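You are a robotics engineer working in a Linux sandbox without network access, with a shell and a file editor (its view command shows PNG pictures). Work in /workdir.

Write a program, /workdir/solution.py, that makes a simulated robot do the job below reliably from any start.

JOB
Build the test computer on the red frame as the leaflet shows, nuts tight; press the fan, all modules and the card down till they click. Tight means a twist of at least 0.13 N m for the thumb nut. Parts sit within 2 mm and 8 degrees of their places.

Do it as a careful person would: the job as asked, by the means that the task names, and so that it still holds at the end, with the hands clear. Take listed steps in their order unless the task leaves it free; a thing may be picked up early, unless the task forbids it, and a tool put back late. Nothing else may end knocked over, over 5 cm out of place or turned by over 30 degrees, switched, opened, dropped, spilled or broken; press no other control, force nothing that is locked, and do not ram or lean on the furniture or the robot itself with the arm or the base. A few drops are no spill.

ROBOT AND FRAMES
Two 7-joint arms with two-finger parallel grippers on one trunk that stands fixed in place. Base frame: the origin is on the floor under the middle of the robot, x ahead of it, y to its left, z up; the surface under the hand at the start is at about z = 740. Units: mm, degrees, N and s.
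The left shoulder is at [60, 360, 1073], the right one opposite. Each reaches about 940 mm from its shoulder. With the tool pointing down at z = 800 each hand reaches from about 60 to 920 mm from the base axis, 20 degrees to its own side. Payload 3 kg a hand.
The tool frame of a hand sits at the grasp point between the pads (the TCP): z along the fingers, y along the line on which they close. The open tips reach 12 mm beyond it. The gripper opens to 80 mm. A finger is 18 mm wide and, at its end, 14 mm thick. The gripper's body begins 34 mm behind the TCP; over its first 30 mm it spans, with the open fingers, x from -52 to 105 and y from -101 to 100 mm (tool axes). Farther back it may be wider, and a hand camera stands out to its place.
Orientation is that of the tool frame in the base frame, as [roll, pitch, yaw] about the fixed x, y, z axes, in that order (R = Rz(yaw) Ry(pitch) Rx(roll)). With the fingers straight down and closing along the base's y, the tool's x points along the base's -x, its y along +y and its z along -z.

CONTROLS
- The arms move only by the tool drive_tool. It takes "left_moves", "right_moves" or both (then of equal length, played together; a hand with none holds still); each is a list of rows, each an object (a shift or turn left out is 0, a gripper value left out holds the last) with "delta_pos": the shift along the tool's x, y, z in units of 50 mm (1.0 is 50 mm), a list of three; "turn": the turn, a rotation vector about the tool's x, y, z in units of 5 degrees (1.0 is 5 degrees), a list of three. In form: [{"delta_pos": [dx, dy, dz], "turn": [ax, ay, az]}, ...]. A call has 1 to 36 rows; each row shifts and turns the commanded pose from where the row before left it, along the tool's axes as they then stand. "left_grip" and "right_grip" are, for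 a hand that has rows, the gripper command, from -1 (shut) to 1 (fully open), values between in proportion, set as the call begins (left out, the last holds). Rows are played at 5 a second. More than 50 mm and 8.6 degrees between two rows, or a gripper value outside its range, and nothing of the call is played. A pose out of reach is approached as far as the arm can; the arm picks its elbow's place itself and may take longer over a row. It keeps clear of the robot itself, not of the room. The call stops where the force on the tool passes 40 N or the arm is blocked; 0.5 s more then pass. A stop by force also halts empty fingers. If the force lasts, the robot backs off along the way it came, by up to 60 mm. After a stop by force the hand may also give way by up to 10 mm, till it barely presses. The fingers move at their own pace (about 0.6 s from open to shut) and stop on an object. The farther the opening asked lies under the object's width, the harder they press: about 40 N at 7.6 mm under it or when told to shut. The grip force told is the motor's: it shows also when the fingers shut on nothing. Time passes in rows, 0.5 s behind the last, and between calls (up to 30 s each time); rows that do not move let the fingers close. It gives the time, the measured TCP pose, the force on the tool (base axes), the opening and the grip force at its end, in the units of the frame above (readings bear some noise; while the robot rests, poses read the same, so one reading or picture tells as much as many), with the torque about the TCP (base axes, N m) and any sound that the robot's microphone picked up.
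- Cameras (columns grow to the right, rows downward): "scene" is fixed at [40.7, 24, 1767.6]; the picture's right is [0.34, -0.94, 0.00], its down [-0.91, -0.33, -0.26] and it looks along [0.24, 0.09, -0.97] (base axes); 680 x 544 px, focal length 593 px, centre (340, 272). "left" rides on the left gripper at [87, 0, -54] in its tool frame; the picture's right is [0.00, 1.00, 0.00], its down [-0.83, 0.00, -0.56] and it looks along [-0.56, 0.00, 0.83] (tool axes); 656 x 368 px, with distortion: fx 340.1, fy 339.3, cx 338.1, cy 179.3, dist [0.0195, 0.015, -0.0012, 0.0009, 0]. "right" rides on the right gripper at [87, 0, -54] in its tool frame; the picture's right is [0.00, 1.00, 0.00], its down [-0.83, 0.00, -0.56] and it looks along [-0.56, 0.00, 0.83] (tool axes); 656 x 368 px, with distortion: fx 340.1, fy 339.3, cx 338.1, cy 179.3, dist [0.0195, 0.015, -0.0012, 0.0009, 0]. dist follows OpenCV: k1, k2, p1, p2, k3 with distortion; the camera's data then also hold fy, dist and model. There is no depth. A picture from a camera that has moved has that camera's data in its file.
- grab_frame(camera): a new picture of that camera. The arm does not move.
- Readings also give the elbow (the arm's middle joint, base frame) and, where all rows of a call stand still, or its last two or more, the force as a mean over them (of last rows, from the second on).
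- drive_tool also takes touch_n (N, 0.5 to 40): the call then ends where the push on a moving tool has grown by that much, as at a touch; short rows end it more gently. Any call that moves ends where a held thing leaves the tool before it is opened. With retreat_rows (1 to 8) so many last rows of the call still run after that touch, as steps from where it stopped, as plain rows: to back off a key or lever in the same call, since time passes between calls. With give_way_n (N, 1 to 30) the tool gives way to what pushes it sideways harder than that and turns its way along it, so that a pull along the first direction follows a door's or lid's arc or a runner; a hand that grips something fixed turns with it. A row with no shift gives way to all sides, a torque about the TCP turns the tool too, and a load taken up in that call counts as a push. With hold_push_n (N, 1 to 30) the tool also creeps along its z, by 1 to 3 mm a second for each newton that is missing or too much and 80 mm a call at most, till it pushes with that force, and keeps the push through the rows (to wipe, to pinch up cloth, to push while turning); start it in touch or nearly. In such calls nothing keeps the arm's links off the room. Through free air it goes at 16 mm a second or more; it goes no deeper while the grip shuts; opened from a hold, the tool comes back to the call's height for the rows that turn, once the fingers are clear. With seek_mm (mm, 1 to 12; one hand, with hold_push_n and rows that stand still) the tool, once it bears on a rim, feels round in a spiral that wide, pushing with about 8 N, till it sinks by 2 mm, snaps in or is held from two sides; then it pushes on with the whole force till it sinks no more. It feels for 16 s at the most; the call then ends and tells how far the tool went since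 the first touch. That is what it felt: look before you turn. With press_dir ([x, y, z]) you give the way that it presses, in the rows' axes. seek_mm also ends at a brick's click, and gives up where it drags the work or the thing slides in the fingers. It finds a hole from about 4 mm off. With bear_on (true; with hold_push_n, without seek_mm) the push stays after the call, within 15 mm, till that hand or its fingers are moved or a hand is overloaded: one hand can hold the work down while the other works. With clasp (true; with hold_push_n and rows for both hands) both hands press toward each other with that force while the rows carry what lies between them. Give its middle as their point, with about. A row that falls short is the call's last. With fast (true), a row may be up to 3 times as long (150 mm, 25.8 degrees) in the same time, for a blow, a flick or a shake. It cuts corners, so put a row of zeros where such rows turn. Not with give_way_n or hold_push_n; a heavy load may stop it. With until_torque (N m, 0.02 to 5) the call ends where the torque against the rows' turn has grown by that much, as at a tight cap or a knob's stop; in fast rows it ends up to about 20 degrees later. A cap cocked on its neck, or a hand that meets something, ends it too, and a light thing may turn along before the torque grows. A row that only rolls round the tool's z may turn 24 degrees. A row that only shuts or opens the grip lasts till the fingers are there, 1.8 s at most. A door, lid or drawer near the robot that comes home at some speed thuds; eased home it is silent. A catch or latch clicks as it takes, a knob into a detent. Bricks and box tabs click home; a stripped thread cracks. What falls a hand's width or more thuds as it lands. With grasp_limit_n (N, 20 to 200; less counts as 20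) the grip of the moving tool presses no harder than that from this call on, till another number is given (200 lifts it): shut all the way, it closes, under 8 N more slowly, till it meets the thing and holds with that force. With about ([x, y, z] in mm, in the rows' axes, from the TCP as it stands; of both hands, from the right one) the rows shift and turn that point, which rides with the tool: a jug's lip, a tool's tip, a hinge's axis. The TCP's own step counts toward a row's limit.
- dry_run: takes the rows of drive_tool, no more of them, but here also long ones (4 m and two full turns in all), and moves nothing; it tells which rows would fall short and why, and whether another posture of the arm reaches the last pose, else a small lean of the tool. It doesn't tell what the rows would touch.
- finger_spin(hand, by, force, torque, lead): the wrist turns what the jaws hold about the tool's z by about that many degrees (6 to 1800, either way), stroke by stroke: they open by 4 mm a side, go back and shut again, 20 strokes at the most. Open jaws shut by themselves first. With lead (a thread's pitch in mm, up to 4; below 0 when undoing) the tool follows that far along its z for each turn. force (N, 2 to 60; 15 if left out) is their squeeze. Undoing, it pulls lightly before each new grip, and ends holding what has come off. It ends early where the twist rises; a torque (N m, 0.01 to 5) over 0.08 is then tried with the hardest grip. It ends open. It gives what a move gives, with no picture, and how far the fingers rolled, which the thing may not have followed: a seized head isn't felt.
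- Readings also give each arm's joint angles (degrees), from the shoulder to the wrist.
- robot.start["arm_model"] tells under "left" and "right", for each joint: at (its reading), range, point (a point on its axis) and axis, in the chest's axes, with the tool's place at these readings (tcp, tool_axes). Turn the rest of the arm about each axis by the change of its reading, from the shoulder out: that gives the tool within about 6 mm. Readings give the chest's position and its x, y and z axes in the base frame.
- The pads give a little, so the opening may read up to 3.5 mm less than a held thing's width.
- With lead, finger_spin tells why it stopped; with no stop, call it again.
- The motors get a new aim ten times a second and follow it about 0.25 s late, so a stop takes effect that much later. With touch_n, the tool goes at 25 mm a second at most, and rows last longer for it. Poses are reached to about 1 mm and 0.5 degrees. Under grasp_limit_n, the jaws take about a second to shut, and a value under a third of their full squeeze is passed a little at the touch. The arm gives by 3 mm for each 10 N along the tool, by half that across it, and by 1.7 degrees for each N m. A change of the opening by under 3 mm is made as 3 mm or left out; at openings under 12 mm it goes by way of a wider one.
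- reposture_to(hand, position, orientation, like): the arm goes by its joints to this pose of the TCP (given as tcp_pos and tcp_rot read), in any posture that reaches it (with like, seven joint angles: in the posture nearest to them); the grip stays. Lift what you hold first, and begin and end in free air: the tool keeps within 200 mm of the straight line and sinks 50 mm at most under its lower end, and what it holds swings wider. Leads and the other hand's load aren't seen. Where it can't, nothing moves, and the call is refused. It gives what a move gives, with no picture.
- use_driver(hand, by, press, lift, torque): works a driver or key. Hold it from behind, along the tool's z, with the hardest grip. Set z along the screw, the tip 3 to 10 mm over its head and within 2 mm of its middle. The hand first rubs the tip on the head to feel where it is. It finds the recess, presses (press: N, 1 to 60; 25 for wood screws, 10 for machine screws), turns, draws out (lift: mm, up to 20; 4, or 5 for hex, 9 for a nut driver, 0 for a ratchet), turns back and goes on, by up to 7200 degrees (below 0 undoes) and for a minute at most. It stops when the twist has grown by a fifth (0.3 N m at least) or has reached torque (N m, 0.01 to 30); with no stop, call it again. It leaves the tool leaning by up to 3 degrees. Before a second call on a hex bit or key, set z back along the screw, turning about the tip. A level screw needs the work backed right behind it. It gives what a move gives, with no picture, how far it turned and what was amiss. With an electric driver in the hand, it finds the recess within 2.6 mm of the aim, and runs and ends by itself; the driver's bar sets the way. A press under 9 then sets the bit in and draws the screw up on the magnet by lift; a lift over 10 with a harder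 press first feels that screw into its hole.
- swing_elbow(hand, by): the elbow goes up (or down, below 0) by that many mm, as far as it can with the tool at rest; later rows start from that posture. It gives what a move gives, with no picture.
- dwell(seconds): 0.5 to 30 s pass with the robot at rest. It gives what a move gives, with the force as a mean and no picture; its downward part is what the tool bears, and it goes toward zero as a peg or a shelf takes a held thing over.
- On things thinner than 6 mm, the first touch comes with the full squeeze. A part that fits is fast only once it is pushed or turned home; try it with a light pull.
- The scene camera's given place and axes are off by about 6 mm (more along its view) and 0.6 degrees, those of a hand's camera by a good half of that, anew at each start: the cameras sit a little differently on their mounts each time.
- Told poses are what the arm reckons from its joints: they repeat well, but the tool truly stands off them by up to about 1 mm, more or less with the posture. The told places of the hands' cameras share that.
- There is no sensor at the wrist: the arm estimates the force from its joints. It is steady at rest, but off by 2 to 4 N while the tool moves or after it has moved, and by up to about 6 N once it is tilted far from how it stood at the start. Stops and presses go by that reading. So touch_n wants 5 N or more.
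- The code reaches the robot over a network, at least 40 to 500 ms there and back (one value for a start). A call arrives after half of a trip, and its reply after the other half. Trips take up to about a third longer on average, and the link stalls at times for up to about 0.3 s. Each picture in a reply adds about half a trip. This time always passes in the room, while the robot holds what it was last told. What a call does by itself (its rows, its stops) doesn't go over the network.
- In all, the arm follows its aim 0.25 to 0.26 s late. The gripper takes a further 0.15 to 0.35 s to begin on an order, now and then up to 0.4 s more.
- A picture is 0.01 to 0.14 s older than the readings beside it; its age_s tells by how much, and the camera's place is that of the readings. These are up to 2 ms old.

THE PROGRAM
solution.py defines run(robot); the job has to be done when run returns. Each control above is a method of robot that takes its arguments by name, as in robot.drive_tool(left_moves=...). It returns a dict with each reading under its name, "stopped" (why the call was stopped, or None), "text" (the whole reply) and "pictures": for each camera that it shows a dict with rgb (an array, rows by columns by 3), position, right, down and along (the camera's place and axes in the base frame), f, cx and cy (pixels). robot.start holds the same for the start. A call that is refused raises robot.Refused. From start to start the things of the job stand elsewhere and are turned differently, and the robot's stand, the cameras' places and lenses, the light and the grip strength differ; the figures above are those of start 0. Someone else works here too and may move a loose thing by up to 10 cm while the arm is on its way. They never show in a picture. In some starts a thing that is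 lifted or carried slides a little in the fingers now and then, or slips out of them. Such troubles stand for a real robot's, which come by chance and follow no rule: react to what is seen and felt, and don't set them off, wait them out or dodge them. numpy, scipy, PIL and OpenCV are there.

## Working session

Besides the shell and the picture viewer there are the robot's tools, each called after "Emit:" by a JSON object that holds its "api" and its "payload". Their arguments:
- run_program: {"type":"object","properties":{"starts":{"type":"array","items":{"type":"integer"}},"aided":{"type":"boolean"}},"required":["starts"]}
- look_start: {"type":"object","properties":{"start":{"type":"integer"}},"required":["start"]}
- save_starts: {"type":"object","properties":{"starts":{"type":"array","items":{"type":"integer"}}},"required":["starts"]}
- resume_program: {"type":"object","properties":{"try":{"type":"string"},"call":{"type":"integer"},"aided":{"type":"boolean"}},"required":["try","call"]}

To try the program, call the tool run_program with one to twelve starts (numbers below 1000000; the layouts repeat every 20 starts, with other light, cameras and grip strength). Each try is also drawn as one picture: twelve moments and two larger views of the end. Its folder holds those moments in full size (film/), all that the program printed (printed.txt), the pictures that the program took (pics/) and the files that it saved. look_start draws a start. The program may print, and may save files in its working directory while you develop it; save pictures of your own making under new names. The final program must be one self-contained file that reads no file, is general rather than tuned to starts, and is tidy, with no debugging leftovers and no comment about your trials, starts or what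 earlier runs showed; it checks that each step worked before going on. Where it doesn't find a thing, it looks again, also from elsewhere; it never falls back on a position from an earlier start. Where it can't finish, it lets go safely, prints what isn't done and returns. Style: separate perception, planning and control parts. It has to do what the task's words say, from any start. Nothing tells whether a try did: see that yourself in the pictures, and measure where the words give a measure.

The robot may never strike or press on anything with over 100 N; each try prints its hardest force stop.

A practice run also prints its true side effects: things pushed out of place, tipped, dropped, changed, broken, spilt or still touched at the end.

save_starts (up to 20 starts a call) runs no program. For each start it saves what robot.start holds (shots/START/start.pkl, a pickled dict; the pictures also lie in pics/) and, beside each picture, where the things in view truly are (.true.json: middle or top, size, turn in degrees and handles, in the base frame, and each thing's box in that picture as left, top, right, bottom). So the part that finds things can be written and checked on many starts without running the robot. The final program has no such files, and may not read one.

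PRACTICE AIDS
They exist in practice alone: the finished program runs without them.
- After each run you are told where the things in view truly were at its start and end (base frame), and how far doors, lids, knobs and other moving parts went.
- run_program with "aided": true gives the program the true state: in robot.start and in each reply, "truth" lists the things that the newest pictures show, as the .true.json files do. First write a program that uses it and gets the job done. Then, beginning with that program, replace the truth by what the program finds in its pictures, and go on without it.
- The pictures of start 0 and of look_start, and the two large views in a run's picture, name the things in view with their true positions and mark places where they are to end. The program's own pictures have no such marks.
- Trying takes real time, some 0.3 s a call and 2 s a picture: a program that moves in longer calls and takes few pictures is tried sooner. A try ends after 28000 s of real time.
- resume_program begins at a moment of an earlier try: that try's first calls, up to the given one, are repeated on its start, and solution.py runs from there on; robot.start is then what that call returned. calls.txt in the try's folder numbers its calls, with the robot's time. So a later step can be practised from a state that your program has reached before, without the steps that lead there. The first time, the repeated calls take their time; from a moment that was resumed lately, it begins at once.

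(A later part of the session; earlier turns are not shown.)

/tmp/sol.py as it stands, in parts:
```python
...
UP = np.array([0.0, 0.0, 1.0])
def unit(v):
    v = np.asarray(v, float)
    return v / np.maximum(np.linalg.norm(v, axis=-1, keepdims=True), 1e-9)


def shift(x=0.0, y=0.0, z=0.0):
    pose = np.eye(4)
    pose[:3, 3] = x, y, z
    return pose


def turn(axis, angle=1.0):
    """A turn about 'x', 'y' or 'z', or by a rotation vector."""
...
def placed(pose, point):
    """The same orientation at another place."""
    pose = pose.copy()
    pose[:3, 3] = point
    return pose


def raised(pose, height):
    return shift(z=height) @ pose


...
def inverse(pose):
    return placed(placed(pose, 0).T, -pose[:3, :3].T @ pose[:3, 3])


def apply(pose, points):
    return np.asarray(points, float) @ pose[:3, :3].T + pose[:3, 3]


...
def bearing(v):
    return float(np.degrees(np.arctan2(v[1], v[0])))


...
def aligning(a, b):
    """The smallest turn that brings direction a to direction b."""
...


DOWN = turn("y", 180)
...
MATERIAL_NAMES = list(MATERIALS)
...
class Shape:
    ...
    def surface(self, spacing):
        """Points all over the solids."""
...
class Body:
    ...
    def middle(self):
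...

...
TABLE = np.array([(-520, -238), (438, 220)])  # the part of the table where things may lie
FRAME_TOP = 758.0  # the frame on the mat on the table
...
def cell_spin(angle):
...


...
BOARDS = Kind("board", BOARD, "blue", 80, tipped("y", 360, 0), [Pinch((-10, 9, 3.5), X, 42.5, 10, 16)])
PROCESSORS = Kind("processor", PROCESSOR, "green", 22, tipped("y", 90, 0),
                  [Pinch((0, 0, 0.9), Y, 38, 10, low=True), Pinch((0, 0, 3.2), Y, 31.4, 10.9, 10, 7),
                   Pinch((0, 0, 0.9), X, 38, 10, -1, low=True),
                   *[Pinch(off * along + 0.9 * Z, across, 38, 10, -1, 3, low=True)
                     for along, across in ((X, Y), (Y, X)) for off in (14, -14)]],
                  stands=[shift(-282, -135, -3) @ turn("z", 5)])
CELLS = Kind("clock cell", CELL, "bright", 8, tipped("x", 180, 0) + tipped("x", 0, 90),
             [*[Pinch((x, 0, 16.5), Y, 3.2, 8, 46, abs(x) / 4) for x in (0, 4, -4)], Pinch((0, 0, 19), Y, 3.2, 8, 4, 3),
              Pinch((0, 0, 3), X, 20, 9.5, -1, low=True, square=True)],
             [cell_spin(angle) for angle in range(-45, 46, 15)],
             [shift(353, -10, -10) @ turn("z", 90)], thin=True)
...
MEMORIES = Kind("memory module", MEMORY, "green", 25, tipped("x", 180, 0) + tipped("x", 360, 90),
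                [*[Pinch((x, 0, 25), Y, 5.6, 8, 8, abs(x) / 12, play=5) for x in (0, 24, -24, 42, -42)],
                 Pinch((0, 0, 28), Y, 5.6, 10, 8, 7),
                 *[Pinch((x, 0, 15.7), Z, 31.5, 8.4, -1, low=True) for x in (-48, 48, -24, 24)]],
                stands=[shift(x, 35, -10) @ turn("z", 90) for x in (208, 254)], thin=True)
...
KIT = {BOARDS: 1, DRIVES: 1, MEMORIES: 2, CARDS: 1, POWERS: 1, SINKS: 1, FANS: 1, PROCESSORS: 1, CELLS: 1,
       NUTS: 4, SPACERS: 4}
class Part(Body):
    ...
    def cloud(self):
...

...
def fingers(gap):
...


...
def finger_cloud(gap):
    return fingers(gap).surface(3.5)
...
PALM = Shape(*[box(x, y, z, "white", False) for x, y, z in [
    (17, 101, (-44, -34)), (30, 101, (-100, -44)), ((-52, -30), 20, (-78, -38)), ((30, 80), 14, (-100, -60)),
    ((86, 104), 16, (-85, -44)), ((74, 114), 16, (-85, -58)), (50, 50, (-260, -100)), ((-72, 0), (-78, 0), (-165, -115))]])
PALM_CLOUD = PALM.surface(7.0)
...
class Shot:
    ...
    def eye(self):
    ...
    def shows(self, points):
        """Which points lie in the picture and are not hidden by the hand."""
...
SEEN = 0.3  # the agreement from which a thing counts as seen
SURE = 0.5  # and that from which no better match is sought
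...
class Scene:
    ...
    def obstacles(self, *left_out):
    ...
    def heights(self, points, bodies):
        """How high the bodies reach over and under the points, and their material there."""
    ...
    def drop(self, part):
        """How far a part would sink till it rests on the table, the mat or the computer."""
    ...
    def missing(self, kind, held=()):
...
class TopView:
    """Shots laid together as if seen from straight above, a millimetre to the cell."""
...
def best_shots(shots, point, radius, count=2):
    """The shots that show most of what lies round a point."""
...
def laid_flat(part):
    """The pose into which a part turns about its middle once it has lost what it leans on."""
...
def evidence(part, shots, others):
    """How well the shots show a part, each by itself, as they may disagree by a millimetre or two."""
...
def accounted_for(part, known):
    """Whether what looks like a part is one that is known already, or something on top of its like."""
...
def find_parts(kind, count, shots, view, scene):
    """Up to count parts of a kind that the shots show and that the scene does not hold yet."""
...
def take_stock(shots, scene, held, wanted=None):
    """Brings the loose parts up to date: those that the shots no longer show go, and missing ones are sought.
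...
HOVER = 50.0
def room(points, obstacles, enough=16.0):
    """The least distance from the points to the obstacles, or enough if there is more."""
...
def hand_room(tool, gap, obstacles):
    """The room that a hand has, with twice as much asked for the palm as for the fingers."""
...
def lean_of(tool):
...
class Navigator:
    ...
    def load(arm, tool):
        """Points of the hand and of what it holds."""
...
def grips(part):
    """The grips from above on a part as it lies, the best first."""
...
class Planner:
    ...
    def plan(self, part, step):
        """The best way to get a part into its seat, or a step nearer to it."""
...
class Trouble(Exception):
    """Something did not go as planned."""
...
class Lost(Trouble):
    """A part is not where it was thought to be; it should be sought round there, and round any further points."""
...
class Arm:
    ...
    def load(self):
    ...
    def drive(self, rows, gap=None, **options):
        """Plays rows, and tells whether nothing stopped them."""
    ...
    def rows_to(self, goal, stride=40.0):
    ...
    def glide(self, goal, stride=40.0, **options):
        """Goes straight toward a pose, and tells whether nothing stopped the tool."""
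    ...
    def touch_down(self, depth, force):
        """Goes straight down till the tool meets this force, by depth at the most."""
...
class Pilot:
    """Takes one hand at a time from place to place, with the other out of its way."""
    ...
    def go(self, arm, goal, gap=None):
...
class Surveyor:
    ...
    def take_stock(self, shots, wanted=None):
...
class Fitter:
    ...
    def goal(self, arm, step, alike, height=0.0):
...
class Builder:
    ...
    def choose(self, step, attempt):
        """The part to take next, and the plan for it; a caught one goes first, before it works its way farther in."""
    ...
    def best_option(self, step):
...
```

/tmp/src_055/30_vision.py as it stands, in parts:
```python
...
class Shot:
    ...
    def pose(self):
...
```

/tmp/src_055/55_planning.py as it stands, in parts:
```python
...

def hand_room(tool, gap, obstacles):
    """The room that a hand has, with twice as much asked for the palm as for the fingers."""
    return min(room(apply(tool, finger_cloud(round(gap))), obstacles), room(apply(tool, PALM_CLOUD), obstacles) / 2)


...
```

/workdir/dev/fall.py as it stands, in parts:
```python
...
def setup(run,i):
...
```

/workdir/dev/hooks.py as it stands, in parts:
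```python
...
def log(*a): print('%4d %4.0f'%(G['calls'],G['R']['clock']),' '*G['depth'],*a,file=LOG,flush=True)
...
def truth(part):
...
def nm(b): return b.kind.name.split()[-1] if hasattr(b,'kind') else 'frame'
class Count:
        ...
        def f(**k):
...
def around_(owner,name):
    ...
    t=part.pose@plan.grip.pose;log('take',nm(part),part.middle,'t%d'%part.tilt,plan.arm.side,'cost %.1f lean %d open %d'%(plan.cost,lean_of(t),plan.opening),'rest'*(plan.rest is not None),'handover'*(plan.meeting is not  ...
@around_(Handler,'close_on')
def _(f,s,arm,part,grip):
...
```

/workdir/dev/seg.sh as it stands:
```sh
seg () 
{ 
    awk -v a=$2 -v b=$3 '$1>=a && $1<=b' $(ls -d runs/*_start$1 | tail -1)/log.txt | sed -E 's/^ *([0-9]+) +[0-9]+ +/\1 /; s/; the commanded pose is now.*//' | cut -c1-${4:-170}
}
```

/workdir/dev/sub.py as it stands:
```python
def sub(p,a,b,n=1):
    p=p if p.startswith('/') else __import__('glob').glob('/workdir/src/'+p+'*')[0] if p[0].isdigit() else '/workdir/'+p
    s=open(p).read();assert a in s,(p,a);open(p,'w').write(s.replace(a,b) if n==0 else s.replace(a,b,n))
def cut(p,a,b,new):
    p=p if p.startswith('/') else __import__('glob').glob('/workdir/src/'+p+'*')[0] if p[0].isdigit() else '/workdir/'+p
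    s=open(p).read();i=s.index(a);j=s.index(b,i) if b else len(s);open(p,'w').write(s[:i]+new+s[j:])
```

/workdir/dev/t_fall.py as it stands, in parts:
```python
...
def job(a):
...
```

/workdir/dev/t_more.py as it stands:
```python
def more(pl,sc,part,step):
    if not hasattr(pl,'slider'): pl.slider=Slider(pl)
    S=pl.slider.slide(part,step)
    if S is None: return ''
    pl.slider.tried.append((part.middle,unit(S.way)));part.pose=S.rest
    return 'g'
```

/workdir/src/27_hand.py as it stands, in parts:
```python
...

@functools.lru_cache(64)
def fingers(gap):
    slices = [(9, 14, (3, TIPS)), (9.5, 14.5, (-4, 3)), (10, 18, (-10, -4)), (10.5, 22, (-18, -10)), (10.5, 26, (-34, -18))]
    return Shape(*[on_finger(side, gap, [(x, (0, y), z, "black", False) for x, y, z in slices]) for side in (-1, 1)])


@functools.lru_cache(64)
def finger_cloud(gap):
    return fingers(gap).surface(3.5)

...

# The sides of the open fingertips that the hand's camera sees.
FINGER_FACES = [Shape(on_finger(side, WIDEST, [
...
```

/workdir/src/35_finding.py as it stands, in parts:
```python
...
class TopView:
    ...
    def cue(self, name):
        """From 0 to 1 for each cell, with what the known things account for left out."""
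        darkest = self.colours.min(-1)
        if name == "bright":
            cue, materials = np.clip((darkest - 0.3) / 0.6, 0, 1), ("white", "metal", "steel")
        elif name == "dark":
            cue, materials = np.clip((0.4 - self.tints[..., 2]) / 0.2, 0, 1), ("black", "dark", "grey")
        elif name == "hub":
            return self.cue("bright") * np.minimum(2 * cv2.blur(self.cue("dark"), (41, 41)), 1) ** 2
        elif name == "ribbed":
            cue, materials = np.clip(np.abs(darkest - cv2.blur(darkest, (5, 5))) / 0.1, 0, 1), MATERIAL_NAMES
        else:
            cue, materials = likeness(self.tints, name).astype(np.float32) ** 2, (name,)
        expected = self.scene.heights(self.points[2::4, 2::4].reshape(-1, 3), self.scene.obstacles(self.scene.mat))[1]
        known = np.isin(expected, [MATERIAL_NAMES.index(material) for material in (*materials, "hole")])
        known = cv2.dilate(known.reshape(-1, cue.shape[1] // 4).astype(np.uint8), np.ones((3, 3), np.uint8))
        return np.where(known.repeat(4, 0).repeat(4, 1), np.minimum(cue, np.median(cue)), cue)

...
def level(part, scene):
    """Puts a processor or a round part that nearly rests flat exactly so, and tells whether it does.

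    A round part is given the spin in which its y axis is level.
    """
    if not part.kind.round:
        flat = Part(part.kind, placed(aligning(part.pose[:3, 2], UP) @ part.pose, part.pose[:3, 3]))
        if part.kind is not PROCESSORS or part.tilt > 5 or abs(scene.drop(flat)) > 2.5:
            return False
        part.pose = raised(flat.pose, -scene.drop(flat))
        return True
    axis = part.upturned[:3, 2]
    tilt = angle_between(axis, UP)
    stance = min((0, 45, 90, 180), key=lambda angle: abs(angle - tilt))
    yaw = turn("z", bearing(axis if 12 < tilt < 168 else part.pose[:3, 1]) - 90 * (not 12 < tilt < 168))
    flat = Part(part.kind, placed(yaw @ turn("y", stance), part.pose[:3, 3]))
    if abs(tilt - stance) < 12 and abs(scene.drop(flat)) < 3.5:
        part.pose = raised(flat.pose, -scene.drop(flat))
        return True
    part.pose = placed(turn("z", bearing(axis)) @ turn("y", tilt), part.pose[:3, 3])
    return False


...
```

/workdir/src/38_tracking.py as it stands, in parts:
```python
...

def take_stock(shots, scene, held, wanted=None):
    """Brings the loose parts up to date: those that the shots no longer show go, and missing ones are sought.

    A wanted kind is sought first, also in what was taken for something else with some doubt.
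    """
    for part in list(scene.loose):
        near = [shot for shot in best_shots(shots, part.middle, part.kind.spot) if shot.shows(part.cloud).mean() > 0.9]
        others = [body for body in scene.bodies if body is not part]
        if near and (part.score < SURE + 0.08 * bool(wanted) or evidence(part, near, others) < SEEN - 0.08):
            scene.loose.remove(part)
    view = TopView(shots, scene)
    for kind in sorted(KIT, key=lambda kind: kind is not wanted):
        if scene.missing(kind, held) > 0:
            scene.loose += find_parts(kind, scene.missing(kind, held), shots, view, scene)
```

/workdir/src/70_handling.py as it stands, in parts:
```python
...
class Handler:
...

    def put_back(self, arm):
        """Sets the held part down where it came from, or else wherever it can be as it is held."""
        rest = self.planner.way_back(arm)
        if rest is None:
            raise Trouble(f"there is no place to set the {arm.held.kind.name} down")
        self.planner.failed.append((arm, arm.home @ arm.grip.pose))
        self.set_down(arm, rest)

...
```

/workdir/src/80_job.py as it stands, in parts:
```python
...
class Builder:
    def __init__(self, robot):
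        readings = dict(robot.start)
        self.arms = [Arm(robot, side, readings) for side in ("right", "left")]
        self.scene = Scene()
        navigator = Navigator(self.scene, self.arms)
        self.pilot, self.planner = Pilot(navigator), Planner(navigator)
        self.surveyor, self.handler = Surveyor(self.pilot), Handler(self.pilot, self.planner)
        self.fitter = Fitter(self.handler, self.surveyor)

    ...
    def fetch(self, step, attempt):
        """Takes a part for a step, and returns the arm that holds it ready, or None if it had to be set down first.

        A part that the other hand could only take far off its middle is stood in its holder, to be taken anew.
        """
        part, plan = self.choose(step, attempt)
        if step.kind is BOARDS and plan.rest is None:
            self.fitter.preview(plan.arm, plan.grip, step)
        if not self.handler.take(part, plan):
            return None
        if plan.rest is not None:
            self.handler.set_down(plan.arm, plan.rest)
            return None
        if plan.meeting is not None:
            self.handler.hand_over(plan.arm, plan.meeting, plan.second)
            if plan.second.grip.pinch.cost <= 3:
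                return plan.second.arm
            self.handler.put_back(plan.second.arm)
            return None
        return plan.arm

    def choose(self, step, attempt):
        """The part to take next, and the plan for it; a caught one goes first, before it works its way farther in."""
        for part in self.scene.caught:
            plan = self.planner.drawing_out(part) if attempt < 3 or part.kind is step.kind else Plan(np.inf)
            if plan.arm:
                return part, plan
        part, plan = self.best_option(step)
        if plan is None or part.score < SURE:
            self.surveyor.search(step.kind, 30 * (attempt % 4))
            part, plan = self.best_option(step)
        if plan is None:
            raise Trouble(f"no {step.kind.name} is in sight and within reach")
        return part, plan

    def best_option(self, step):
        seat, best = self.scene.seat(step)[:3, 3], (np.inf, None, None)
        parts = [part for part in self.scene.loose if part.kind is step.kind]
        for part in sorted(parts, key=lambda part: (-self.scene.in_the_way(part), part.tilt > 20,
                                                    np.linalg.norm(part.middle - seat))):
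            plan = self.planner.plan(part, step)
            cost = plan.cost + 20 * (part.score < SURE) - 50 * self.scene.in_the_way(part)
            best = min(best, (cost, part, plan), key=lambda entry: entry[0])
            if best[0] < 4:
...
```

```bash
cd /workdir; sed -n 48,126p src/20_shapes.py; sed -n 150,181p src/20_shapes.py; ps aux | grep t_fall | head -4
```

```text
    return (box(around(x, half_x), around(y, half_y), z, material)
            + box(around(x, inner_x), around(y, inner_y), (z[1] - 0.5, z[1] + 0.02), "hole", False))


class Shape:
    def __init__(self, *solids):
        solids = [solid for group in solids for solid in group]
        self.low, self.high = np.array([solid[0] for solid in solids]).transpose(1, 0, 2)
        self.axis, self.material, self.traced = (np.array([solid[i] for solid in solids]) for i in (1, 2, 3))
        self.bounds = np.array([self.low.min(0), self.high.max(0)])
        self.radius = float(np.linalg.norm(self.bounds[1] - self.bounds[0]) / 2)
        self._edges = self._fixed_edges()

    def _fixed_edges(self, spacing=1.5):
        """Points on box edges and cylinder rims: solid, place within it (0 to 1), tangent, crowd.

        The crowd is the number of neighbours that share a point's error in the model.
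        """
        rows = [np.zeros((0, 8))]
        for i in np.flatnonzero(self.traced):
            size = self.high[i] - self.low[i]
            if self.axis[i] < 0:
                for a in np.flatnonzero(size > 1.3):
                    count, end = max(int(min(size[a] / spacing, 8 + size[a] / 4)), 1), min(1 / size[a], 0.5)
                    for corner in itertools.product((0, 1), repeat=2):
                        place = np.insert(np.tile(corner, (count, 1)).astype(float), a,
                                          np.linspace(end, 1 - end, count), axis=1)
                        rows.append(np.c_[np.full(count, i), place, np.tile(np.eye(3)[a], (count, 1)),
                                          np.full(count, count * min(1, 40 / size[a]))])
            else:
                a = self.axis[i]
                count = int(max(14, np.pi * size[a - 1] / spacing))
                phase = np.arange(count) * 2 * np.pi / count
                ring = np.c_[np.cos(phase), np.sin(phase)]
                for end in (0, 1):
                    rows.append(np.c_[np.full(count, i), np.insert(ring / 2 + 0.5, a, end, axis=1),
                                      np.insert(ring[:, ::-1] * (-1, 1), a, 0, axis=1), np.full(count, count / 6)])
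        return np.concatenate(rows)

    def edges(self, eye):
        """All edge points, with the outlines of cylinders as they are seen from the eye."""
        rows = [self._edges]
        for i in np.flatnonzero(self.traced & (self.axis >= 0)):
            a, size = self.axis[i], self.high[i] - self.low[i]
            to_eye = np.delete(eye - (self.low[i] + self.high[i]) / 2, a)
            near = size[a - 1] / 2 / max(np.linalg.norm(to_eye), 1e-6)
            if size[a] > 2.5 and near < 0.8:
                count = int(size[a] / 1.2)
                along = np.linspace(0.8 / size[a], 1 - 0.8 / size[a], count)
                for side in (-1, 1):
                    phase = np.arctan2(to_eye[1], to_eye[0]) + side * np.arccos(near)
                    ring = np.tile([np.cos(phase), np.sin(phase)], (count, 1))
                    rows.append(np.c_[np.full(count, i), np.insert(ring / 2 + 0.5, a, along, axis=1),
                                      np.tile(np.eye(3)[a], (count, 1)), np.full(count, count)])
        rows = np.concatenate(rows)
        solid = rows[:, 0].astype(int)
        return self.low[solid] + rows[:, 1:4] * (self.high - self.low)[solid], rows[:, 4:7], rows[:, [0, 1, 2, 3, 7]]

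    def cast(self, eye, rays):
        """For rays eye + t * ray: the first t that hits, the solid and the face's axis."""
        rays = np.where(np.abs(rays) < 1e-9, 1e-9, rays)
        first, second = (self.low - eye) / rays[:, None], (self.high - eye) / rays[:, None]
        near, far = np.minimum(first, second), np.maximum(first, second)
        face, enter, leave = near.argmax(2), near.max(2), far.min(2)
        for i in np.flatnonzero(self.axis >= 0):
            a = self.axis[i]
            start = np.delete(eye - (self.low[i] + self.high[i]) / 2, a)
            flat = np.delete(rays, a, axis=1)
            square, half = (flat ** 2).sum(1), flat @ start
            gap = half ** 2 - square * (start @ start - ((self.high[i] - self.low[i])[a - 1] / 2) ** 2)
            root = np.sqrt(np.maximum(gap, 0))
            side = (-half - root) / square
            face[:, i] = np.where(side > near[:, i, a], 3, a)
            enter[:, i] = np.maximum(side, near[:, i, a])
            leave[:, i] = np.where(gap > 0, np.minimum((root - half) / square, far[:, i, a]), -1)
        enter = np.where((enter < leave) & (enter > 0), enter, np.inf)
        solid, rows = enter.argmin(1), np.arange(len(rays))
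        return enter[rows, solid], solid, face[rows, solid]

        return points - middle, normals, self.material[hits[:, 3].astype(int)]

    def surface(self, spacing):
        """Points all over the solids."""
        clouds = []
        for low, high, a in zip(self.low, self.high, self.axis):
            counts = np.maximum(np.ceil((high - low) / spacing).astype(int) + 1, 2 if a < 0 else 3)
            grid = np.stack(np.meshgrid(*[np.linspace(-1, 1, n) for n in counts]), -1).reshape(-1, 3)
            grid = grid[np.abs(grid).max(1) > 0.999]
            if a >= 0:
                across = [k for k in range(3) if k != a]
                flat = grid[:, across]
                grid[:, across] = unit(flat) * np.abs(flat).max(1, keepdims=True)
            clouds.append((low + high) / 2 + grid * (high - low) / 2)
        return np.concatenate(clouds)


class Body:
    """A shape at a pose in the base frame."""

    def __init__(self, shape, pose):
        self.shape, self.pose = shape, pose

    @property
    def middle(self):
        return apply(self.pose, self.shape.bounds.mean(0))

    def cast(self, eye, rays):
        return self.shape.cast(apply(inverse(self.pose), eye), rays @ self.pose[:3, :3])

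    def distance(self, points):
        return self.shape.distance(apply(inverse(self.pose), points))
agent    19263  0.0  0.0   4320  2648 ?        S    21:57   0:00 grep t_fall
```

```bash
cd /workdir; kill -- -$(cat /tmp/bash_jobs.1000/c37dc8556dea/pid); grep -n "def first_hit" -A22 src/30_vision.py; grep -n "HOLE\b" src/*.py | head; dev/py - <<'E'
from fall import *
sc,pl=setup('055_start410',14);print(len(finger_cloud(0)),len(PALM_CLOUD),len(MEMORIES.cloud))
g=np.stack(np.meshgrid(np.arange(150,750,1.5),np.arange(-300,300,1.5),indexing='ij'),-1).reshape(-1,2);t=time.time();h=sc.heights(g,sc.obstacles());print(time.time()-t)
p=[p for p in sc.loose if p.kind is MEMORIES][0];p.pose=laid_flat(p);t=time.time();G=grips(p);print(len(G),time.time()-t);t=time.time();[hand_room(p.pose@g.pose,40,sc.obstacles(p)) for g in G[:100]];print(time.time()-t)
E
```

```text
102:def first_hit(bodies, eye, rays):
103-    """What rays meet first among the bodies: depth, and a row of body, solid, face and material (-1: nothing)."""
104-    depth, what = np.full(len(rays), np.inf), np.full((len(rays), 4), -1)
105-    direction = unit(rays)
106-    for number, body in enumerate(bodies):
107-        to_body = body.middle - eye
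108-        rows = np.flatnonzero(to_body @ to_body - (direction @ to_body) ** 2 < body.shape.radius ** 2)
109-        if len(rows):
110-            distance, solid, face = body.cast(eye, rays[rows])
111-            nearer = distance < depth[rows]
112-            depth[rows[nearer]] = distance[nearer]
113-            what[rows[nearer]] = np.c_[np.full(len(rows), number), solid, face, body.shape.material[solid]][nearer]
114-    return depth, what
115-
116-
117-class Trace:
118-    """The edges of a body that one shot should show, and where the picture has them."""
119-
120-    def __init__(self, shot, body, others):
121-        self.shot, self.body = shot, body
122-        eye, scene = shot.eye, [body] + [other for other in others if other is not body]
123-        local, tangent, source = body.shape.edges(apply(inverse(body.pose), eye))
124-        rays = apply(body.pose, local) - eye
src/20_shapes.py:23:WHITE, LIT, HOLE = (MATERIAL_NAMES.index(name) for name in ("white", "lit", "hole"))
src/36_strays.py:56:        self.floor = cv2.erode(np.where(materials == HOLE, np.minimum(heights, FRAME_TOP - 10), heights), np.ones((2, 2)))
1480 4684 788
1.1028413772583008
496 0.05998659133911133
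0.2571067810058594
```

```bash
cd /workdir; cat > src/57_sliding.py <<'E'
# ----------------------------------------------------------------------------
# Planning, fourth part: sliding a part that cannot be taken where it lies
# ----------------------------------------------------------------------------

class Relief:
    """The heights of all that lies round a part, which tell quickly whether there is room for it and for a hand."""

    CELL, REACH = 1.5, 330

    def __init__(self, scene, part):
        self.corner, steps = part.middle[:2] - self.REACH, np.arange(0, 2 * self.REACH, self.CELL)
        grid = np.stack(np.meshgrid(steps, steps, indexing="ij"), -1)
        heights = scene.heights(grid.reshape(-1, 2) + self.corner, scene.obstacles(part))[0].reshape(grid.shape[:2])
        self.heights = {margin: cv2.dilate(heights, np.ones((2 * margin + 1,) * 2)) for margin in (0, 1, 4)}

    def over(self, points, margin=0):
        """How high points lie over all that is within so many cells of them."""
        cells = np.clip(((points[..., :2] - self.corner) / self.CELL + 0.5).astype(int), 0, len(self.heights[0]) - 1)
        return points[..., 2] - self.heights[margin][cells[..., 0], cells[..., 1]]

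    def clears(self, tool, gap, shifts):
        """For each shift of a tool pose, whether the hand is clear there."""
        tips, palm = (apply(tool, cloud) + shifts[:, None] for cloud in underside(round(gap)))
        return (self.over(tips, 1).min(1) > 0.5) & (self.over(palm, 4).min(1) > 3)


class Slide:
    """Who puts the shut fingertips on a part and in which pose, by how much they move, and how the part then lies."""

    def __init__(self, arm, tool, way, rest):
        self.arm, self.tool, self.way, self.rest = arm, tool, way, rest


class Slider:
    def __init__(self, planner):
        self.planner, self.scene = planner, planner.scene
        self.tried = []  # where parts have been slid from, and in which direction

    def tracks(self, part, relief):
        """For each direction in which a part is free to slide, the level shifts by which it can."""
        sunk, long = (relief.over(part.cloud) < -2).mean(), part.pose[:3, :3] @ part.kind.along
        angles = [bearing(self.scene.mat.pose[:3, 0]) + angle for angle in range(0, 360, 15)]
        for angle in angles + [bearing(long), bearing(-long)] * (part.shape.radius > 40):
            ways = np.outer(np.arange(3, 170, 3), turn("z", angle)[:3, 0])
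            ground = apply(inverse(self.scene.mat.pose), part.middle + ways)[:, :2]
            free = (relief.over(part.cloud + ways[:, None]) < -2).mean(1) < sunk + 0.02
            free &= ((ground > TABLE[0] + 40) & (ground < TABLE[1] - 40)).all(1)
            if free[:4].all():
                yield ways[np.logical_and.accumulate(free)][::-2][::-1]

    @staticmethod
    def takeable(lying, shifts, relief):
        """For each shift of a lying part, whether it fits there and there is room for a grip on it."""
        spins = [cell_spin(angle) for angle in range(0, 180, 30)] if lying.kind is CELLS else [np.eye(4)]
        tools = {(grip.pinch, *np.round(3 * tool[:2, 1:3].ravel())): (raised(tool, 3), grip.openings[0])
                 for spin in spins for grip in grips(Part(lying.kind, lying.pose @ spin))[::-1]
                 for tool in [lying.pose @ spin @ grip.pose] if grip.lift == 0 and lean_of(tool) < 24}
        open_to = np.zeros(len(shifts), bool)
        fits = relief.over(lying.cloud + shifts[:, None]).min(1) > -2
        for tool, opening in tools.values():
            open_to[fits & ~open_to] = relief.clears(tool, opening, shifts[fits & ~open_to])
        return open_to

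    def goals(self, part, relief):
        """Shifts after which a part lies at rest, each with its cost, which is high unless it could then be taken."""
        lying, goals, tracks = Part(part.kind, laid_flat(part)), [], list(self.tracks(part, relief))
        ways, core = np.concatenate([np.zeros((0, 3)), *tracks]), lying.middle + (lying.cloud - lying.middle) * (0.5, 0.5, 1)
        shifts = ways - np.outer(relief.over(core + ways[:, None]).min(1), UP)
        results = iter(zip(shifts, self.takeable(lying, shifts, relief)))
        for track in tracks:
            again = sum(np.linalg.norm(start - part.middle) < 15 and unit(track[0]) @ direction > 0.8
                        for start, direction in self.tried)
            ends, good = zip(*itertools.islice(results, len(track)))
            for i, (way, end) in enumerate(zip(track, ends)):
                doubt = 6 - sum(good[max(i - 2, 0):i + 3]) - (i == len(track) - 1)
                cost = np.linalg.norm(way) / 20 + 1.5 * doubt if good[i] else 40 - np.linalg.norm(way) / 20
                goals.append((cost + 8 * again, way, shift(*end) @ lying.pose))
        return sorted(goals, key=lambda goal: goal[0])

    def touch(self, part, way, rest, relief):
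        """The best arm and pose for fingertips that lie on a part and go along with it, if there are any."""
        reach, best = ((part.cloud - part.middle) @ unit(way)).max(), (np.inf, None, None)
        sinking = max(part.cloud[:, 2].max() - apply(rest, part.kind.cloud)[:, 2].max(), 0) / 2
        shifts = np.r_[np.linspace(0, way, int(np.linalg.norm(way) / 6) + 2), [way - sinking * UP]]
        options = [((pitch / 25) ** 2 + (roll / 12) ** 2 + 3 * ahead, ahead, turn("z", yaw) @ turn([roll, pitch, 0]) @ DOWN)
                   for ahead, pitch, roll in itertools.product((0, 0.4, 0.7), (0, 15, -15, 30, -30, 45, -45), (0, 15, -15))
                   for yaw in bearing(way) + np.arange(0, 360, 30)]
        for cost, ahead, tool in sorted(options, key=lambda option: option[0]):
            if cost > best[0] - 1.5:
                break
            tips = apply(tool, underside(0)[0])
            spot = part.middle + ahead * reach * unit(way) - tips[tips[:, 2] < tips[:, 2].min() + 1].mean(0)
            rise = max((self.scene.heights(tips + spot, [part])[0] - (tips + spot)[:, 2]).max(), 0)
            tool = placed(tool, spot + rise * UP)
            if relief.clears(tool, 0, shifts[:1])[0] and relief.clears(tool, 0, shifts).all():
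                for arm in self.planner.arms:
                    strain = sum(self.planner.strain(arm, shift(*step) @ tool) for step in (0 * UP, way, HOVER * UP))
                    best = min(best, (cost + strain / 2, arm, tool), key=lambda entry: entry[0])
        return best[1:]

    def slide(self, part, step):
        """The best way to slide a part to where it can be taken, or else as far as it goes; None if there is none."""
        start, relief, fallback, tries = part.pose, Relief(self.scene, part), None, collections.Counter()
        for _, way, rest in self.goals(part, relief):
            direction = round(bearing(way) / 30)
            if tries[direction] < 2 and tries.total() < (6 if fallback else 16):
                tries[direction] += 1
                arm, tool = self.touch(part, way, rest, relief)
                if arm:
                    part.pose = rest
                    cost, part.pose = self.planner.plan(part, step).cost, start
                    if cost < np.inf:
                        return Slide(arm, tool, way, rest)
                    fallback = fallback or Slide(arm, tool, way, rest)
        return fallback
E
cat > dev/e.py <<'E'
from sub import *
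sub('27','''# The sides of the open''','''
@functools.lru_cache(64)
def underside(gap):
    """Fewer points of the fingers and of the palm, enough to tell what they pass over."""
    palm = PALM.surface(12.0)
    return fingers(gap).surface(7.0), palm[palm[:, 2] > -90]


# The sides of the open''')
E
dev/py dev/e.py; cat > /tmp/t.py <<'E'
from t_fall import *
import cProfile,pstats
L=list(enumerate(pickle.load(open('/tmp/falls.pkl','rb'))));res=pickle.load(open('/tmp/fallres0.pkl','rb'))
L=[l for l in L if l[1][1]==14 and res[l[0]][2][-1]=='X'][:3]
print([len(u) for u in underside(30)])
pr=cProfile.Profile();pr.enable()
for l in L: print(job(l),flush=True)
pr.disable();pstats.Stats(pr).sort_stats('cumtime').print_stats(16)
E
timeout 400 dev/py /tmp/t.py | cut -c1-150 | grep -v "^$"
```

```text
[440, 672]
(385, 14, 'gggH', 86.77245259284973, array([ 78.09, 151.93, -15.31]), 89.91074107599938)
(387, 14, 'gH', 29.02332901954651, array([62.4 , 55.57, 33.3 ]), 36.88366022864884)
(388, 14, 'gH', 22.096930742263794, array([230.82,  33.5 ,  -7.31]), 89.76004187110786)
         64422476 function calls (64412760 primitive calls) in 137.908 seconds
   Ordered by: cumulative time
   List reduced from 454 to 16 due to restriction <16>
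   ncalls  tottime  percall  cumtime  percall filename:lineno(function)
        3    0.000    0.000  137.907   45.969 /workdir/dev/t_fall.py:15(job)
        3    0.000    0.000  137.890   45.963 /workdir/dev/t_fall.py:3(follow)
       17    0.001    0.000  126.955    7.468 /tmp/sol.py:1840(plan)
    22672    0.155    0.000   91.566    0.004 /tmp/sol.py:1800(taking)
    30464    0.160    0.000   91.011    0.003 /tmp/sol.py:1601(hand_room)
    62819   20.273    0.000   89.195    0.001 /tmp/sol.py:1585(room)
        5    0.000    0.000   87.574   17.515 <string>:1(more)
        5    0.005    0.001   87.573   17.515 /tmp/sol.py:2150(slide)
       17    0.101    0.006   81.616    4.801 /tmp/sol.py:1998(hand_over)
       11    0.043    0.004   43.621    3.966 /tmp/sol.py:1978(set_down)
  1585819   29.356    0.000   29.356    0.000 {method 'reduce' of 'numpy.ufunc' objects}
   101662    6.909    0.000   26.010    0.000 /tmp/sol.py:240(distance)
  2706738   20.253    0.000   20.806    0.000 /tmp/sol.py:61(apply)
       11    0.026    0.002   16.432    1.494 /tmp/sol.py:1770(ways_down)
     4960    0.993    0.000   15.508    0.003 /tmp/sol.py:1751(righting)
```

```bash
cd /workdir; (time dev/py dev/t_fall.py 13 14 9 10 11 12 15 17 2 4 7 failed) > /tmp/fall1.txt 2>&1 &
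sleep 8; cd /workdir; cat > dev/e.py <<'E'
from sub import *
sub('35','''        expected = self.scene.heights(self.points[2::4, 2::4].reshape(-1, 3), self.scene.obstacles(self.scene.mat))[1]
        known = np.isin(expected, [MATERIAL_NAMES.index(material) for material in (*materials, "hole")])
''','''        heights, expected = self.scene.heights(self.points[2::4, 2::4].reshape(-1, 3), self.scene.obstacles(self.scene.mat))
        known = np.isin(expected, [MATERIAL_NAMES.index(material) for material in (*materials, "hole")])
        known &= heights > FRAME_TOP - 10
''')
cut('38','def take_stock(',None,'''def take_stock(shots, scene, held, wanted=None):
    """Brings the loose parts up to date: those that the shots no longer show go, and missing ones are sought.

    A wanted kind is also sought in what was taken for something else with some doubt.
    """
    for part in list(scene.loose):
        near = [shot for shot in best_shots(shots, part.middle, part.kind.spot) if shot.shows(part.cloud).mean() > 0.9]
        others = [body for body in scene.bodies if body is not part]
        if near and (part.score < SURE + 0.08 * bool(wanted) or evidence(part, near, others) < SEEN - 0.08):
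            scene.loose.remove(part)
    view, doubtful = TopView(shots, scene), []
    for kind in KIT:
        if kind is wanted:
            scene.loose = [part for part in scene.loose if part not in doubtful]
        if scene.missing(kind, held) > 0:
            found = find_parts(kind, scene.missing(kind, held), shots, view, scene)
            scene.loose += found
            doubtful += [part for part in found if part.score < SURE + 0.08]
    scene.loose += [part for part in doubtful if not accounted_for(part, scene.loose)]
''')
sub('35','''    """Puts a processor or a round part that nearly rests flat exactly so, and tells whether it does.
''','''    """Puts a processor, a cell or a round part that nearly rests flat exactly so, and tells whether it does.
''')
sub('35','''    if not part.kind.round:
        flat = Part(part.kind, placed(aligning(part.pose[:3, 2], UP) @ part.pose, part.pose[:3, 3]))
        if part.kind is not PROCESSORS or part.tilt > 5 or abs(scene.drop(flat)) > 2.5:
            return False
        part.pose = raised(flat.pose, -scene.drop(flat))
        return True
''','''    if part.kind in (PROCESSORS, CELLS):
        flat = Part(part.kind, laid_flat(part))
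        sinking = scene.drop(flat)
        flat.pose = raised(flat.pose, -sinking)
        unpropped = room(flat.cloud + 6 * UP, scene.obstacles(part)) > 4
        if part.slope > (28 if unpropped else 5) or abs(sinking) > 2.5 + 1.5 * unpropped:
            return False
        part.pose = flat.pose
        return True
    if not part.kind.round:
        return False
''')
sub('70','''    def put_back(self, arm):''','''    def slide(self, part, slide):
        """Lays the shut fingertips on a part and draws it along; where it has gone remains to be seen."""
        arm, before = slide.arm, part.middle
        self.pilot.go(arm, raised(slide.tool, HOVER), 0)
        self.scene.loose.remove(part)
        if arm.glide(raised(slide.tool, 8), touch_n=8):
            arm.touch_down(14, 5)
            arm.drive([{}] * 5 + arm.rows_to(shift(*slide.way) @ arm.pose, 4), hold_push_n=6, touch_n=18,
                      press_dir=(-UP @ arm.pose[:3, :3]).tolist())
        arm.glide(raised(arm.pose, HOVER), stride=15, touch_n=25)
        raise Lost("has been slid aside", Part(part.kind, slide.rest), before)

    def put_back(self, arm):''')
sub('80','''        self.pilot, self.planner = Pilot(navigator), Planner(navigator)
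''','''        self.pilot, self.planner = Pilot(navigator), Planner(navigator)
        self.slider = Slider(self.planner)
''')
sub('80','''        part, plan = self.choose(step, attempt)
        if step.kind is BOARDS''','''        part, plan = self.choose(step, attempt)
        if plan is None:
            self.dislodge(step)
        if step.kind is BOARDS''')
sub('80','''            part, plan = self.best_option(step)
        if plan is None:
            raise Trouble(f"no {step.kind.name} is in sight and within reach")
        return part, plan
''','''            part, plan = self.best_option(step)
        return part, plan

    def dislodge(self, step):
        """Slides a part that cannot be taken as it lies; one that cannot be slid either is doubted, and sought anew."""
        parts = sorted((part for part in self.scene.loose if part.kind is step.kind), key=lambda part: -part.score)
        for part in parts:
            slide = self.slider.slide(part, step)
            if slide is not None:
                self.slider.tried.append((part.middle, unit(slide.way)))
                self.handler.slide(part, slide)
        self.scene.loose = [part for part in self.scene.loose if part not in parts]
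        self.scene.missed += parts
        message = "is out of reach where it lies"
        raise Lost(message, parts[0]) if parts else Trouble(f"no {step.kind.name} is in sight")
''')
E
dev/py dev/e.py; grep -n "def room" src/*.py; cat dev/build.sh
```

```text
src/55_planning.py:9:def room(points, obstacles, enough=16.0):
#!/bin/bash
# build.sh out [extra files]: concatenates src
cd /workdir; out=$1; shift
python3 - "$out" "$@" <<'P'
import sys,glob
fs=sorted(glob.glob('src/*.py'))+sys.argv[2:]
open(sys.argv[1],'w').write('\n\n\n'.join(open(f).read().strip('\n') for f in fs)+'\n')
P
```

```bash
cd /workdir; cat > dev/e.py <<'E'
from sub import *
s=open('/workdir/src/55_planning.py').read();i=s.index('def room(');j=s.index('def hand_room');f=s[i:j]
open('/workdir/src/55_planning.py','w').write(s[:i]+s[j:])
open('/workdir/src/20_shapes.py','a').write('\n\n'+f.rstrip()+'\n')
sub('70','''        arm, before = slide.arm, part.middle
''','''        arm = slide.arm
''')
sub('70','''        raise Lost("has been slid aside", Part(part.kind, slide.rest), before)
''','')
sub('80','''                self.handler.slide(part, slide)
''','''                self.handler.slide(part, slide)
                raise Lost("has been slid aside", Part(part.kind, slide.rest), part.middle)
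''')
sub('dev/hooks.py','''@around_(Handler,'close_on')''','''@around_(Handler,'slide')
def _(f,s,part,S):
    log('SLIDE',nm(part),part.middle,'sl%d'%part.slope,S.arm.side,'way',S.way,'tool',S.tool[:3,3]-part.middle,'lean %d'%lean_of(S.tool),truth(part));f(s,part,S);log('slid',S.arm.pose[:3,3]-S.tool[:3,3])
@around_(Handler,'close_on')''')
E
dev/py dev/e.py; for r in 412 410 418 415; do grep -E "=== step 1[345]|left the tool" runs/055_start$r/log.txt | cut -c1-60; echo; done; cat /tmp/fall1.txt; dev/mk DUMP=0 RESUME=runs/055_start412/state13.pk LAST=14
```

```text
 488 1086  === step 13 memory module real 2365
 608 1284  === step 14 memory module real 2895
 675 1388  === step 15 drive real 3166

  89  187   ! reposture_to ['heard: thud', 'stopped (left ha
 532 1168  === step 13 memory module real 2073
 595 1263  === step 14 memory module real 2289
 606 1286   ! reposture_to ['heard: thud', 'stopped (right h

 484 1070  === step 13 memory module real 2001
 494 1086   ! reposture_to ['heard: thud', 'stopped (left ha
 533 1156  === step 14 memory module real 2170

 565 1498  === step 13 memory module real 2793
 649 1653  === step 14 memory module real 3233
 660 1677   ! reposture_to ['stopped (right hand): the held 
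```

Emit:
{"api": "resume_program", "payload": {"try": "055_start412", "call": 488, "aided": true}}

```text
start 412: the program ran to its end; ended at 1243 s after 98 calls; force stops 0; side effects: none; picture: runs/060_start412/film.png
truly, at the start (base frame, mm): nylon spacer middle [303.0, -155.0, 754.0], turned -7.0 degrees; nylon spacer middle [542.0, 28.0, 754.0], turned 2.0 degrees; nylon spacer middle [222.0, 173.0, 746.0], turned 175.0 degrees; nylon spacer middle [434.0, 96.0, 754.0], turned 31.0 degrees; blue main board middle [487.0, 246.0, 770.0], turned 2.0 degrees; processor middle [291.0, 260.0, 757.0], turned -85.0 degrees; alloy heat sink middle [310.0, 188.0, 763.0], turned -7.0 degrees; test drive middle [466.0, -332.0, 783.0], turned -90.0 degrees; clock cell middle [416.0, -375.0, 758.0], turned 0.0 degrees; thumb nut middle [288.0, -189.0, 755.0], turned -163.0 degrees; thumb nut middle [366.0, -290.0, 755.0], turned -178.0 degrees; thumb nut middle [305.0, 86.0, 755.0], turned 148.0 degrees; thumb nut middle [340.0, -202.0, 755.0], turned 116.0 degrees; cooler fan middle [349.0, -349.0, 755.0], turned 169.0 degrees; green memory module middle [461.0, -230.0, 764.0], turned 0.0 degrees; green memory module middle [461.0, -276.0, 764.0], turned 0.0 degrees
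truly, at the end (base frame, mm): nylon spacer middle [502.0, 57.0, 764.0], turned 1.0 degrees; nylon spacer middle [348.0, -101.0, 764.0], turned 22.0 degrees; blue main board middle [426.0, -22.0, 785.0], turned -89.0 degrees; alloy heat sink middle [419.0, -13.0, 794.0], turned -89.0 degrees; test drive middle [466.0, -332.0, 783.0], turned -90.0 degrees; thumb nut middle [346.0, 55.0, 779.0], turned 174.0 degrees; thumb nut middle [348.0, -101.0, 779.0], turned -168.0 degrees; cooler fan middle [419.0, -13.0, 810.0], turned -179.0 degrees; green memory module middle [469.0, -22.0, 789.0], turned -89.0 degrees; power module middle [273.0, -288.0, 768.0], turned -90.0 degrees; network card middle [224.0, -259.0, 748.0], turned -114.0 degrees; yellow duster middle [435.0, -614.0, 762.0], its own corners [[488.0, -558.0, 741.0], [533.0, -644.0, 743.0], [403.0, -582.0, 792.0], [383.0, -539.0, 741.0]], 20% lying open; lens brush middle [611.0, -535.0, 783.0], turned -90.0 degrees; bottle cap middle [611.0, -605.0, 755.0], turned -90.0 degrees; battery lid middle [606.0, 730.0, 762.0], turned -90.0 degrees; tube cap middle [611.0, -678.0, 747.0], turned -90.0 degrees
```

```bash
cd /workdir; cat /tmp/fall1.txt; . dev/seg.sh; seg 412 488 900 190
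```

```text
2 spacer {'D': 15, 'sD': 28, 'ssD': 4, 'gsD': 1} fail 0/48 t max 32
4 board {'D': 47, 'gD': 1} fail 0/48 t max 2
7 thumb nut {'D': 21, 'ssD': 21, 'gsD': 2, 'sssD': 1, 'sD': 3} fail 0/48 t max 27
9 processor {'gggggX': 8, 'D': 15, 'gD': 10, 'sD': 13, 'gsD': 1, 'X': 1} fail 9/48 t max 341
10 clock cell {'gH': 24, 'H': 11, 'ggH': 4, 'X': 9} fail 9/48 t max 52
11 heat sink {'D': 38, 'gggggX': 7, 'gsD': 1, 'gD': 2} fail 7/48 t max 26
12 fan {'D': 40, 'sD': 2, 'gggggX': 3, 'gD': 2, 'gsD': 1} fail 3/48 t max 25
13 memory module {'H': 44, 'gH': 4} fail 0/48 t max 42
14 memory module {'H': 16, 'gggH': 1, 'gH': 27, 'gggggX': 1, 'ggH': 2, 'D': 1} fail 1/48 t max 177
15 drive {'gH': 2, 'sH': 2, 'H': 19, 'D': 1} fail 0/24 t max 47
17 power module {'gH': 5, 'H': 12, 'D': 2, 'sH': 5} fail 0/24 t max 18

real	26m23.075s
user	51m7.334s
sys	0m51.231s
488 === step 13 memory module real 1545
488 take module [ 461.8 -230.   763.6] t0 right cost 3.6 lean 5 open 18  
492 reloc module 0.73 [-1.1 -0.2  0.2  0.1 -0.2  0. ] t0 TRUE[0.3 0.2 0.2] t0 y0.0
494 reloc module 0.65 [-0.5  0.  -0.2  0.2  0.2  0.1] t0 TRUE[0.8 0.2 0.3] t0 y0.0
496 closed gap 5.1 [-0.3  0.6  0.4] F [1.  1.5 1.7]
501 held 0.45 [-1.1 -0.  -0.1  0.  -0.2 -0.1] [-0.8 -0.  33.4] ends True 
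501 base board 0.71 [ 0.3 -0.1  0.  -0. ] total [-0.4 -0.6  0.1  0.7]
503 held 0.41 [ 0.9  0.  -0.   0.  -0.5  0. ] [ 0.2  0.  33.4] ends True 
503 base board 0.57 [-0.  -0.   0.1 -0. ] total [-0.4 -0.6  0.2  0.7]
505 touch_down 1 left 8.6 (-0.0 0.1|-0.1 0.1 -0.18)  -> left 4.4 (0.2 0.6|-0.1 0.1 -0.18) F[ 0.9 -0.9  0.9] gap 5.1
512 bear 7 left 3.2 (0.0 0.2|0.1 0.2 0.12) F[-0.7 -2.1 20.9] gap 5.1
518 PUSH memo grip (20,) no 13 left 2.7 (-0.1 0.1|-0.0 0.2 -0.08) F[2.1 4.3 2.7] gap 5.1
525 base board 0.67 [ 0.1 -0.1  0.1  0.1] total [-0.3 -0.7  0.3  0.8]
525 sits True 0.86 [ 0.1 -0.2 -0. ] t1.3 TRUE[-0.1  0.1  0.3] t1 y-89.0
528 touch_down 1 [-0.4  0.4 11.  -0.1  0.1 -0.3]  -> [ 0.1  0.2  0.9 -0.1  0.1 -0.3] F[ 0.  -1.3  1. ] gap 0.0
534 bear 6 [ 0.2  0.3  0.6  0.  -0.2  0.1] F[ 0.8 -1.  28. ] gap 0.0
539 ! drive_tool ['heard: snap']
546 PUSH memo tips (28, 35) clicked 18 [-0.4  0.5 -2.4 -0.1  0.3  0.2] F[1.  1.2 4.4] gap 0.0
549 base board 0.69 [ 0.1  0.2 -0.2 -0. ] total [-0.2 -0.5  0.   0.7]
549 sits True 0.81 [-0.4  0.2  0.2] t1.5 TRUE[ 0.8 -0.1  0.3] t0 y-89.0
549 === step 14 memory module real 1826
549 take module [ 460.4 -276.1  763.7] t0 right cost 4.3 lean 5 open 18  
553 reloc module 0.76 [-0.1 -0.1  0.1  0.1 -0.3 -0.1] t0 TRUE[0.8 0.1 0.3] t0 y0.0
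555 reloc module 0.75 [ 0.1  0.1 -0.2  0.2  0.2  0.1] t0 TRUE[0.6 0.1 0.4] t0 y0.0
557 closed gap 5.1 [0.2 0.4 0.1] F [0.4 1.5 2.3]
562 held 0.48 [ 0.1 -0.  -0.   0.   0.3 -0.1] [-0.2 -0.  34.6] ends True 
562 base board 0.69 [-0.2 -0.2  0.4 -0.1] total [-0.4 -0.7  0.4  0.7]
564 held 0.52 [ 0.1  0.  -0.   0.   0.1 -0.1] [-0.1  0.  34.6] ends True 
564 base board 0.54 [ 0.1  0.   0.1 -0. ] total [-0.3 -0.6  0.5  0.7]
569 touch_down 1 left 9.3 (0.3 0.0|0.1 0.2 0.17)  -> left 4.3 (0.4 0.6|0.1 0.2 0.17) F[-0.2 -0.6  1.9] gap 5.1
574 ! drive_tool ['heard: snap']
574 bear 5 left 0.5 (-0.3 -0.1|0.1 -0.0 -0.14) F[ 2.1 -0.3 15.4] gap 5.1
580 PUSH memo grip (20,) clicked 11 left 0.3 (-0.3 -0.1|0.2 0.2 -0.03) F[1.3 2.  4.2] gap 5.1
584 base board 0.68 [-0.1 -0.  -0.3 -0. ] total [-0.5 -0.7  0.2  0.6]
584 sits True 0.61 [ 0.1 -0.2  0.8] t0.3 TRUE[ 1.1 -0.   1.2] t1 y-89.0
586 END real 1960
```

```bash
cd /workdir; cat dev/x_drop.py
```

```text
# dev test of the recovery: lets go of each kind once on its way, and goes on to the next step where that fails
DROP=dict(done=set(),rng=None,kind=None)
KINDS=globals().get('KINDS') or list(KIT);LIFT=globals().get('LIFT',0.45)
def true_of(kind): return [(np.round(x['centre']).astype(int).tolist(),x['tilt'],x['yaw']) for x in G['R'].get('truth') or [] if NAMES.get(x['name']) is kind]
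@around_(Pilot,'travel')
def _(f,s,arm,goal,gap=None):
    if DROP['rng'] is None: DROP['rng']=np.random.default_rng(int(abs(G['R']['clock'])*1000)+int(time.time()))
    rng=DROP['rng'];step=G.get('step')
    if arm.held and arm.held.kind in KINDS and step not in DROP['done'] and (step.kind is not SPACERS or STEPS.index(step)==3):
        DROP['done'].add(step)
        if step.kind is BOARDS and rng.uniform()<0.5: return f(s,arm,goal,gap)
        N=s.navigator;a=N.perch(arm,arm.pose)
        if rng.uniform()<LIFT: mode='lift';arm.move(nudged(arm.pose,difference(a,arm.pose)*rng.uniform(0,1)))
        else:
            mode='swing';arm.move(a);b=N.perch(arm,goal);m=raised(nudged(a,difference(b,a)*rng.uniform(0.05,0.95)),rng.uniform(0,30))
            if N.strain(arm,m)<np.inf: s.swing(arm,m)
        h=arm.held;DROP['kind']=h.kind;w=arm.gap;arm.held=None
        arm.drive([{}]*4,gap=max(w+8,13));arm.held=h;arm.look()
        log('DROPPED',mode,nm(h),'from',apply(arm.pose,h.middle).round(),true_of(h.kind));arm.lose()
    return f(s,arm,goal,gap)
@around_(GL,'take_stock')
def _(f,shots,scene,held,wanted=None):
    f(shots,scene,held,wanted)
    if DROP['kind']: log('truth',nm(Part(DROP['kind'],np.eye(4))),true_of(DROP['kind']))
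@around_(Builder,'advance')
def _(f,s,step,attempt):
    if attempt>=7 or G.get('nosight',0)>=2: raise Trouble('given up')
    try: return f(s,step,attempt)
    except Trouble as t:
        G['nosight']=G.get('nosight',0)+('in sight' in str(t));raise
@around_(Builder,'do')
def _(f,s,step):
    G['nosight']=0;DROP['kind']=None;c=G['calls']
    try:
        f(s,step)
        if DROP['kind']: log('RECOVERED',step.kind.name,G['calls']-c)
    except Trouble as t:
        log('NOT RECOVERED',step.kind.name,t)
        if step.kind in (BOARDS,SPACERS): raise SystemExit
        for arm in s.arms:
            if arm.held:
                try: s.handler.put_back(arm)
                except Trouble: arm.let_go(40)
        s.fitter.placed=None
        if not any(p.kind is step.kind for p in s.scene.loose): KIT[step.kind]-=1
        if step.kind is SINKS: SKIP.append(12)
```

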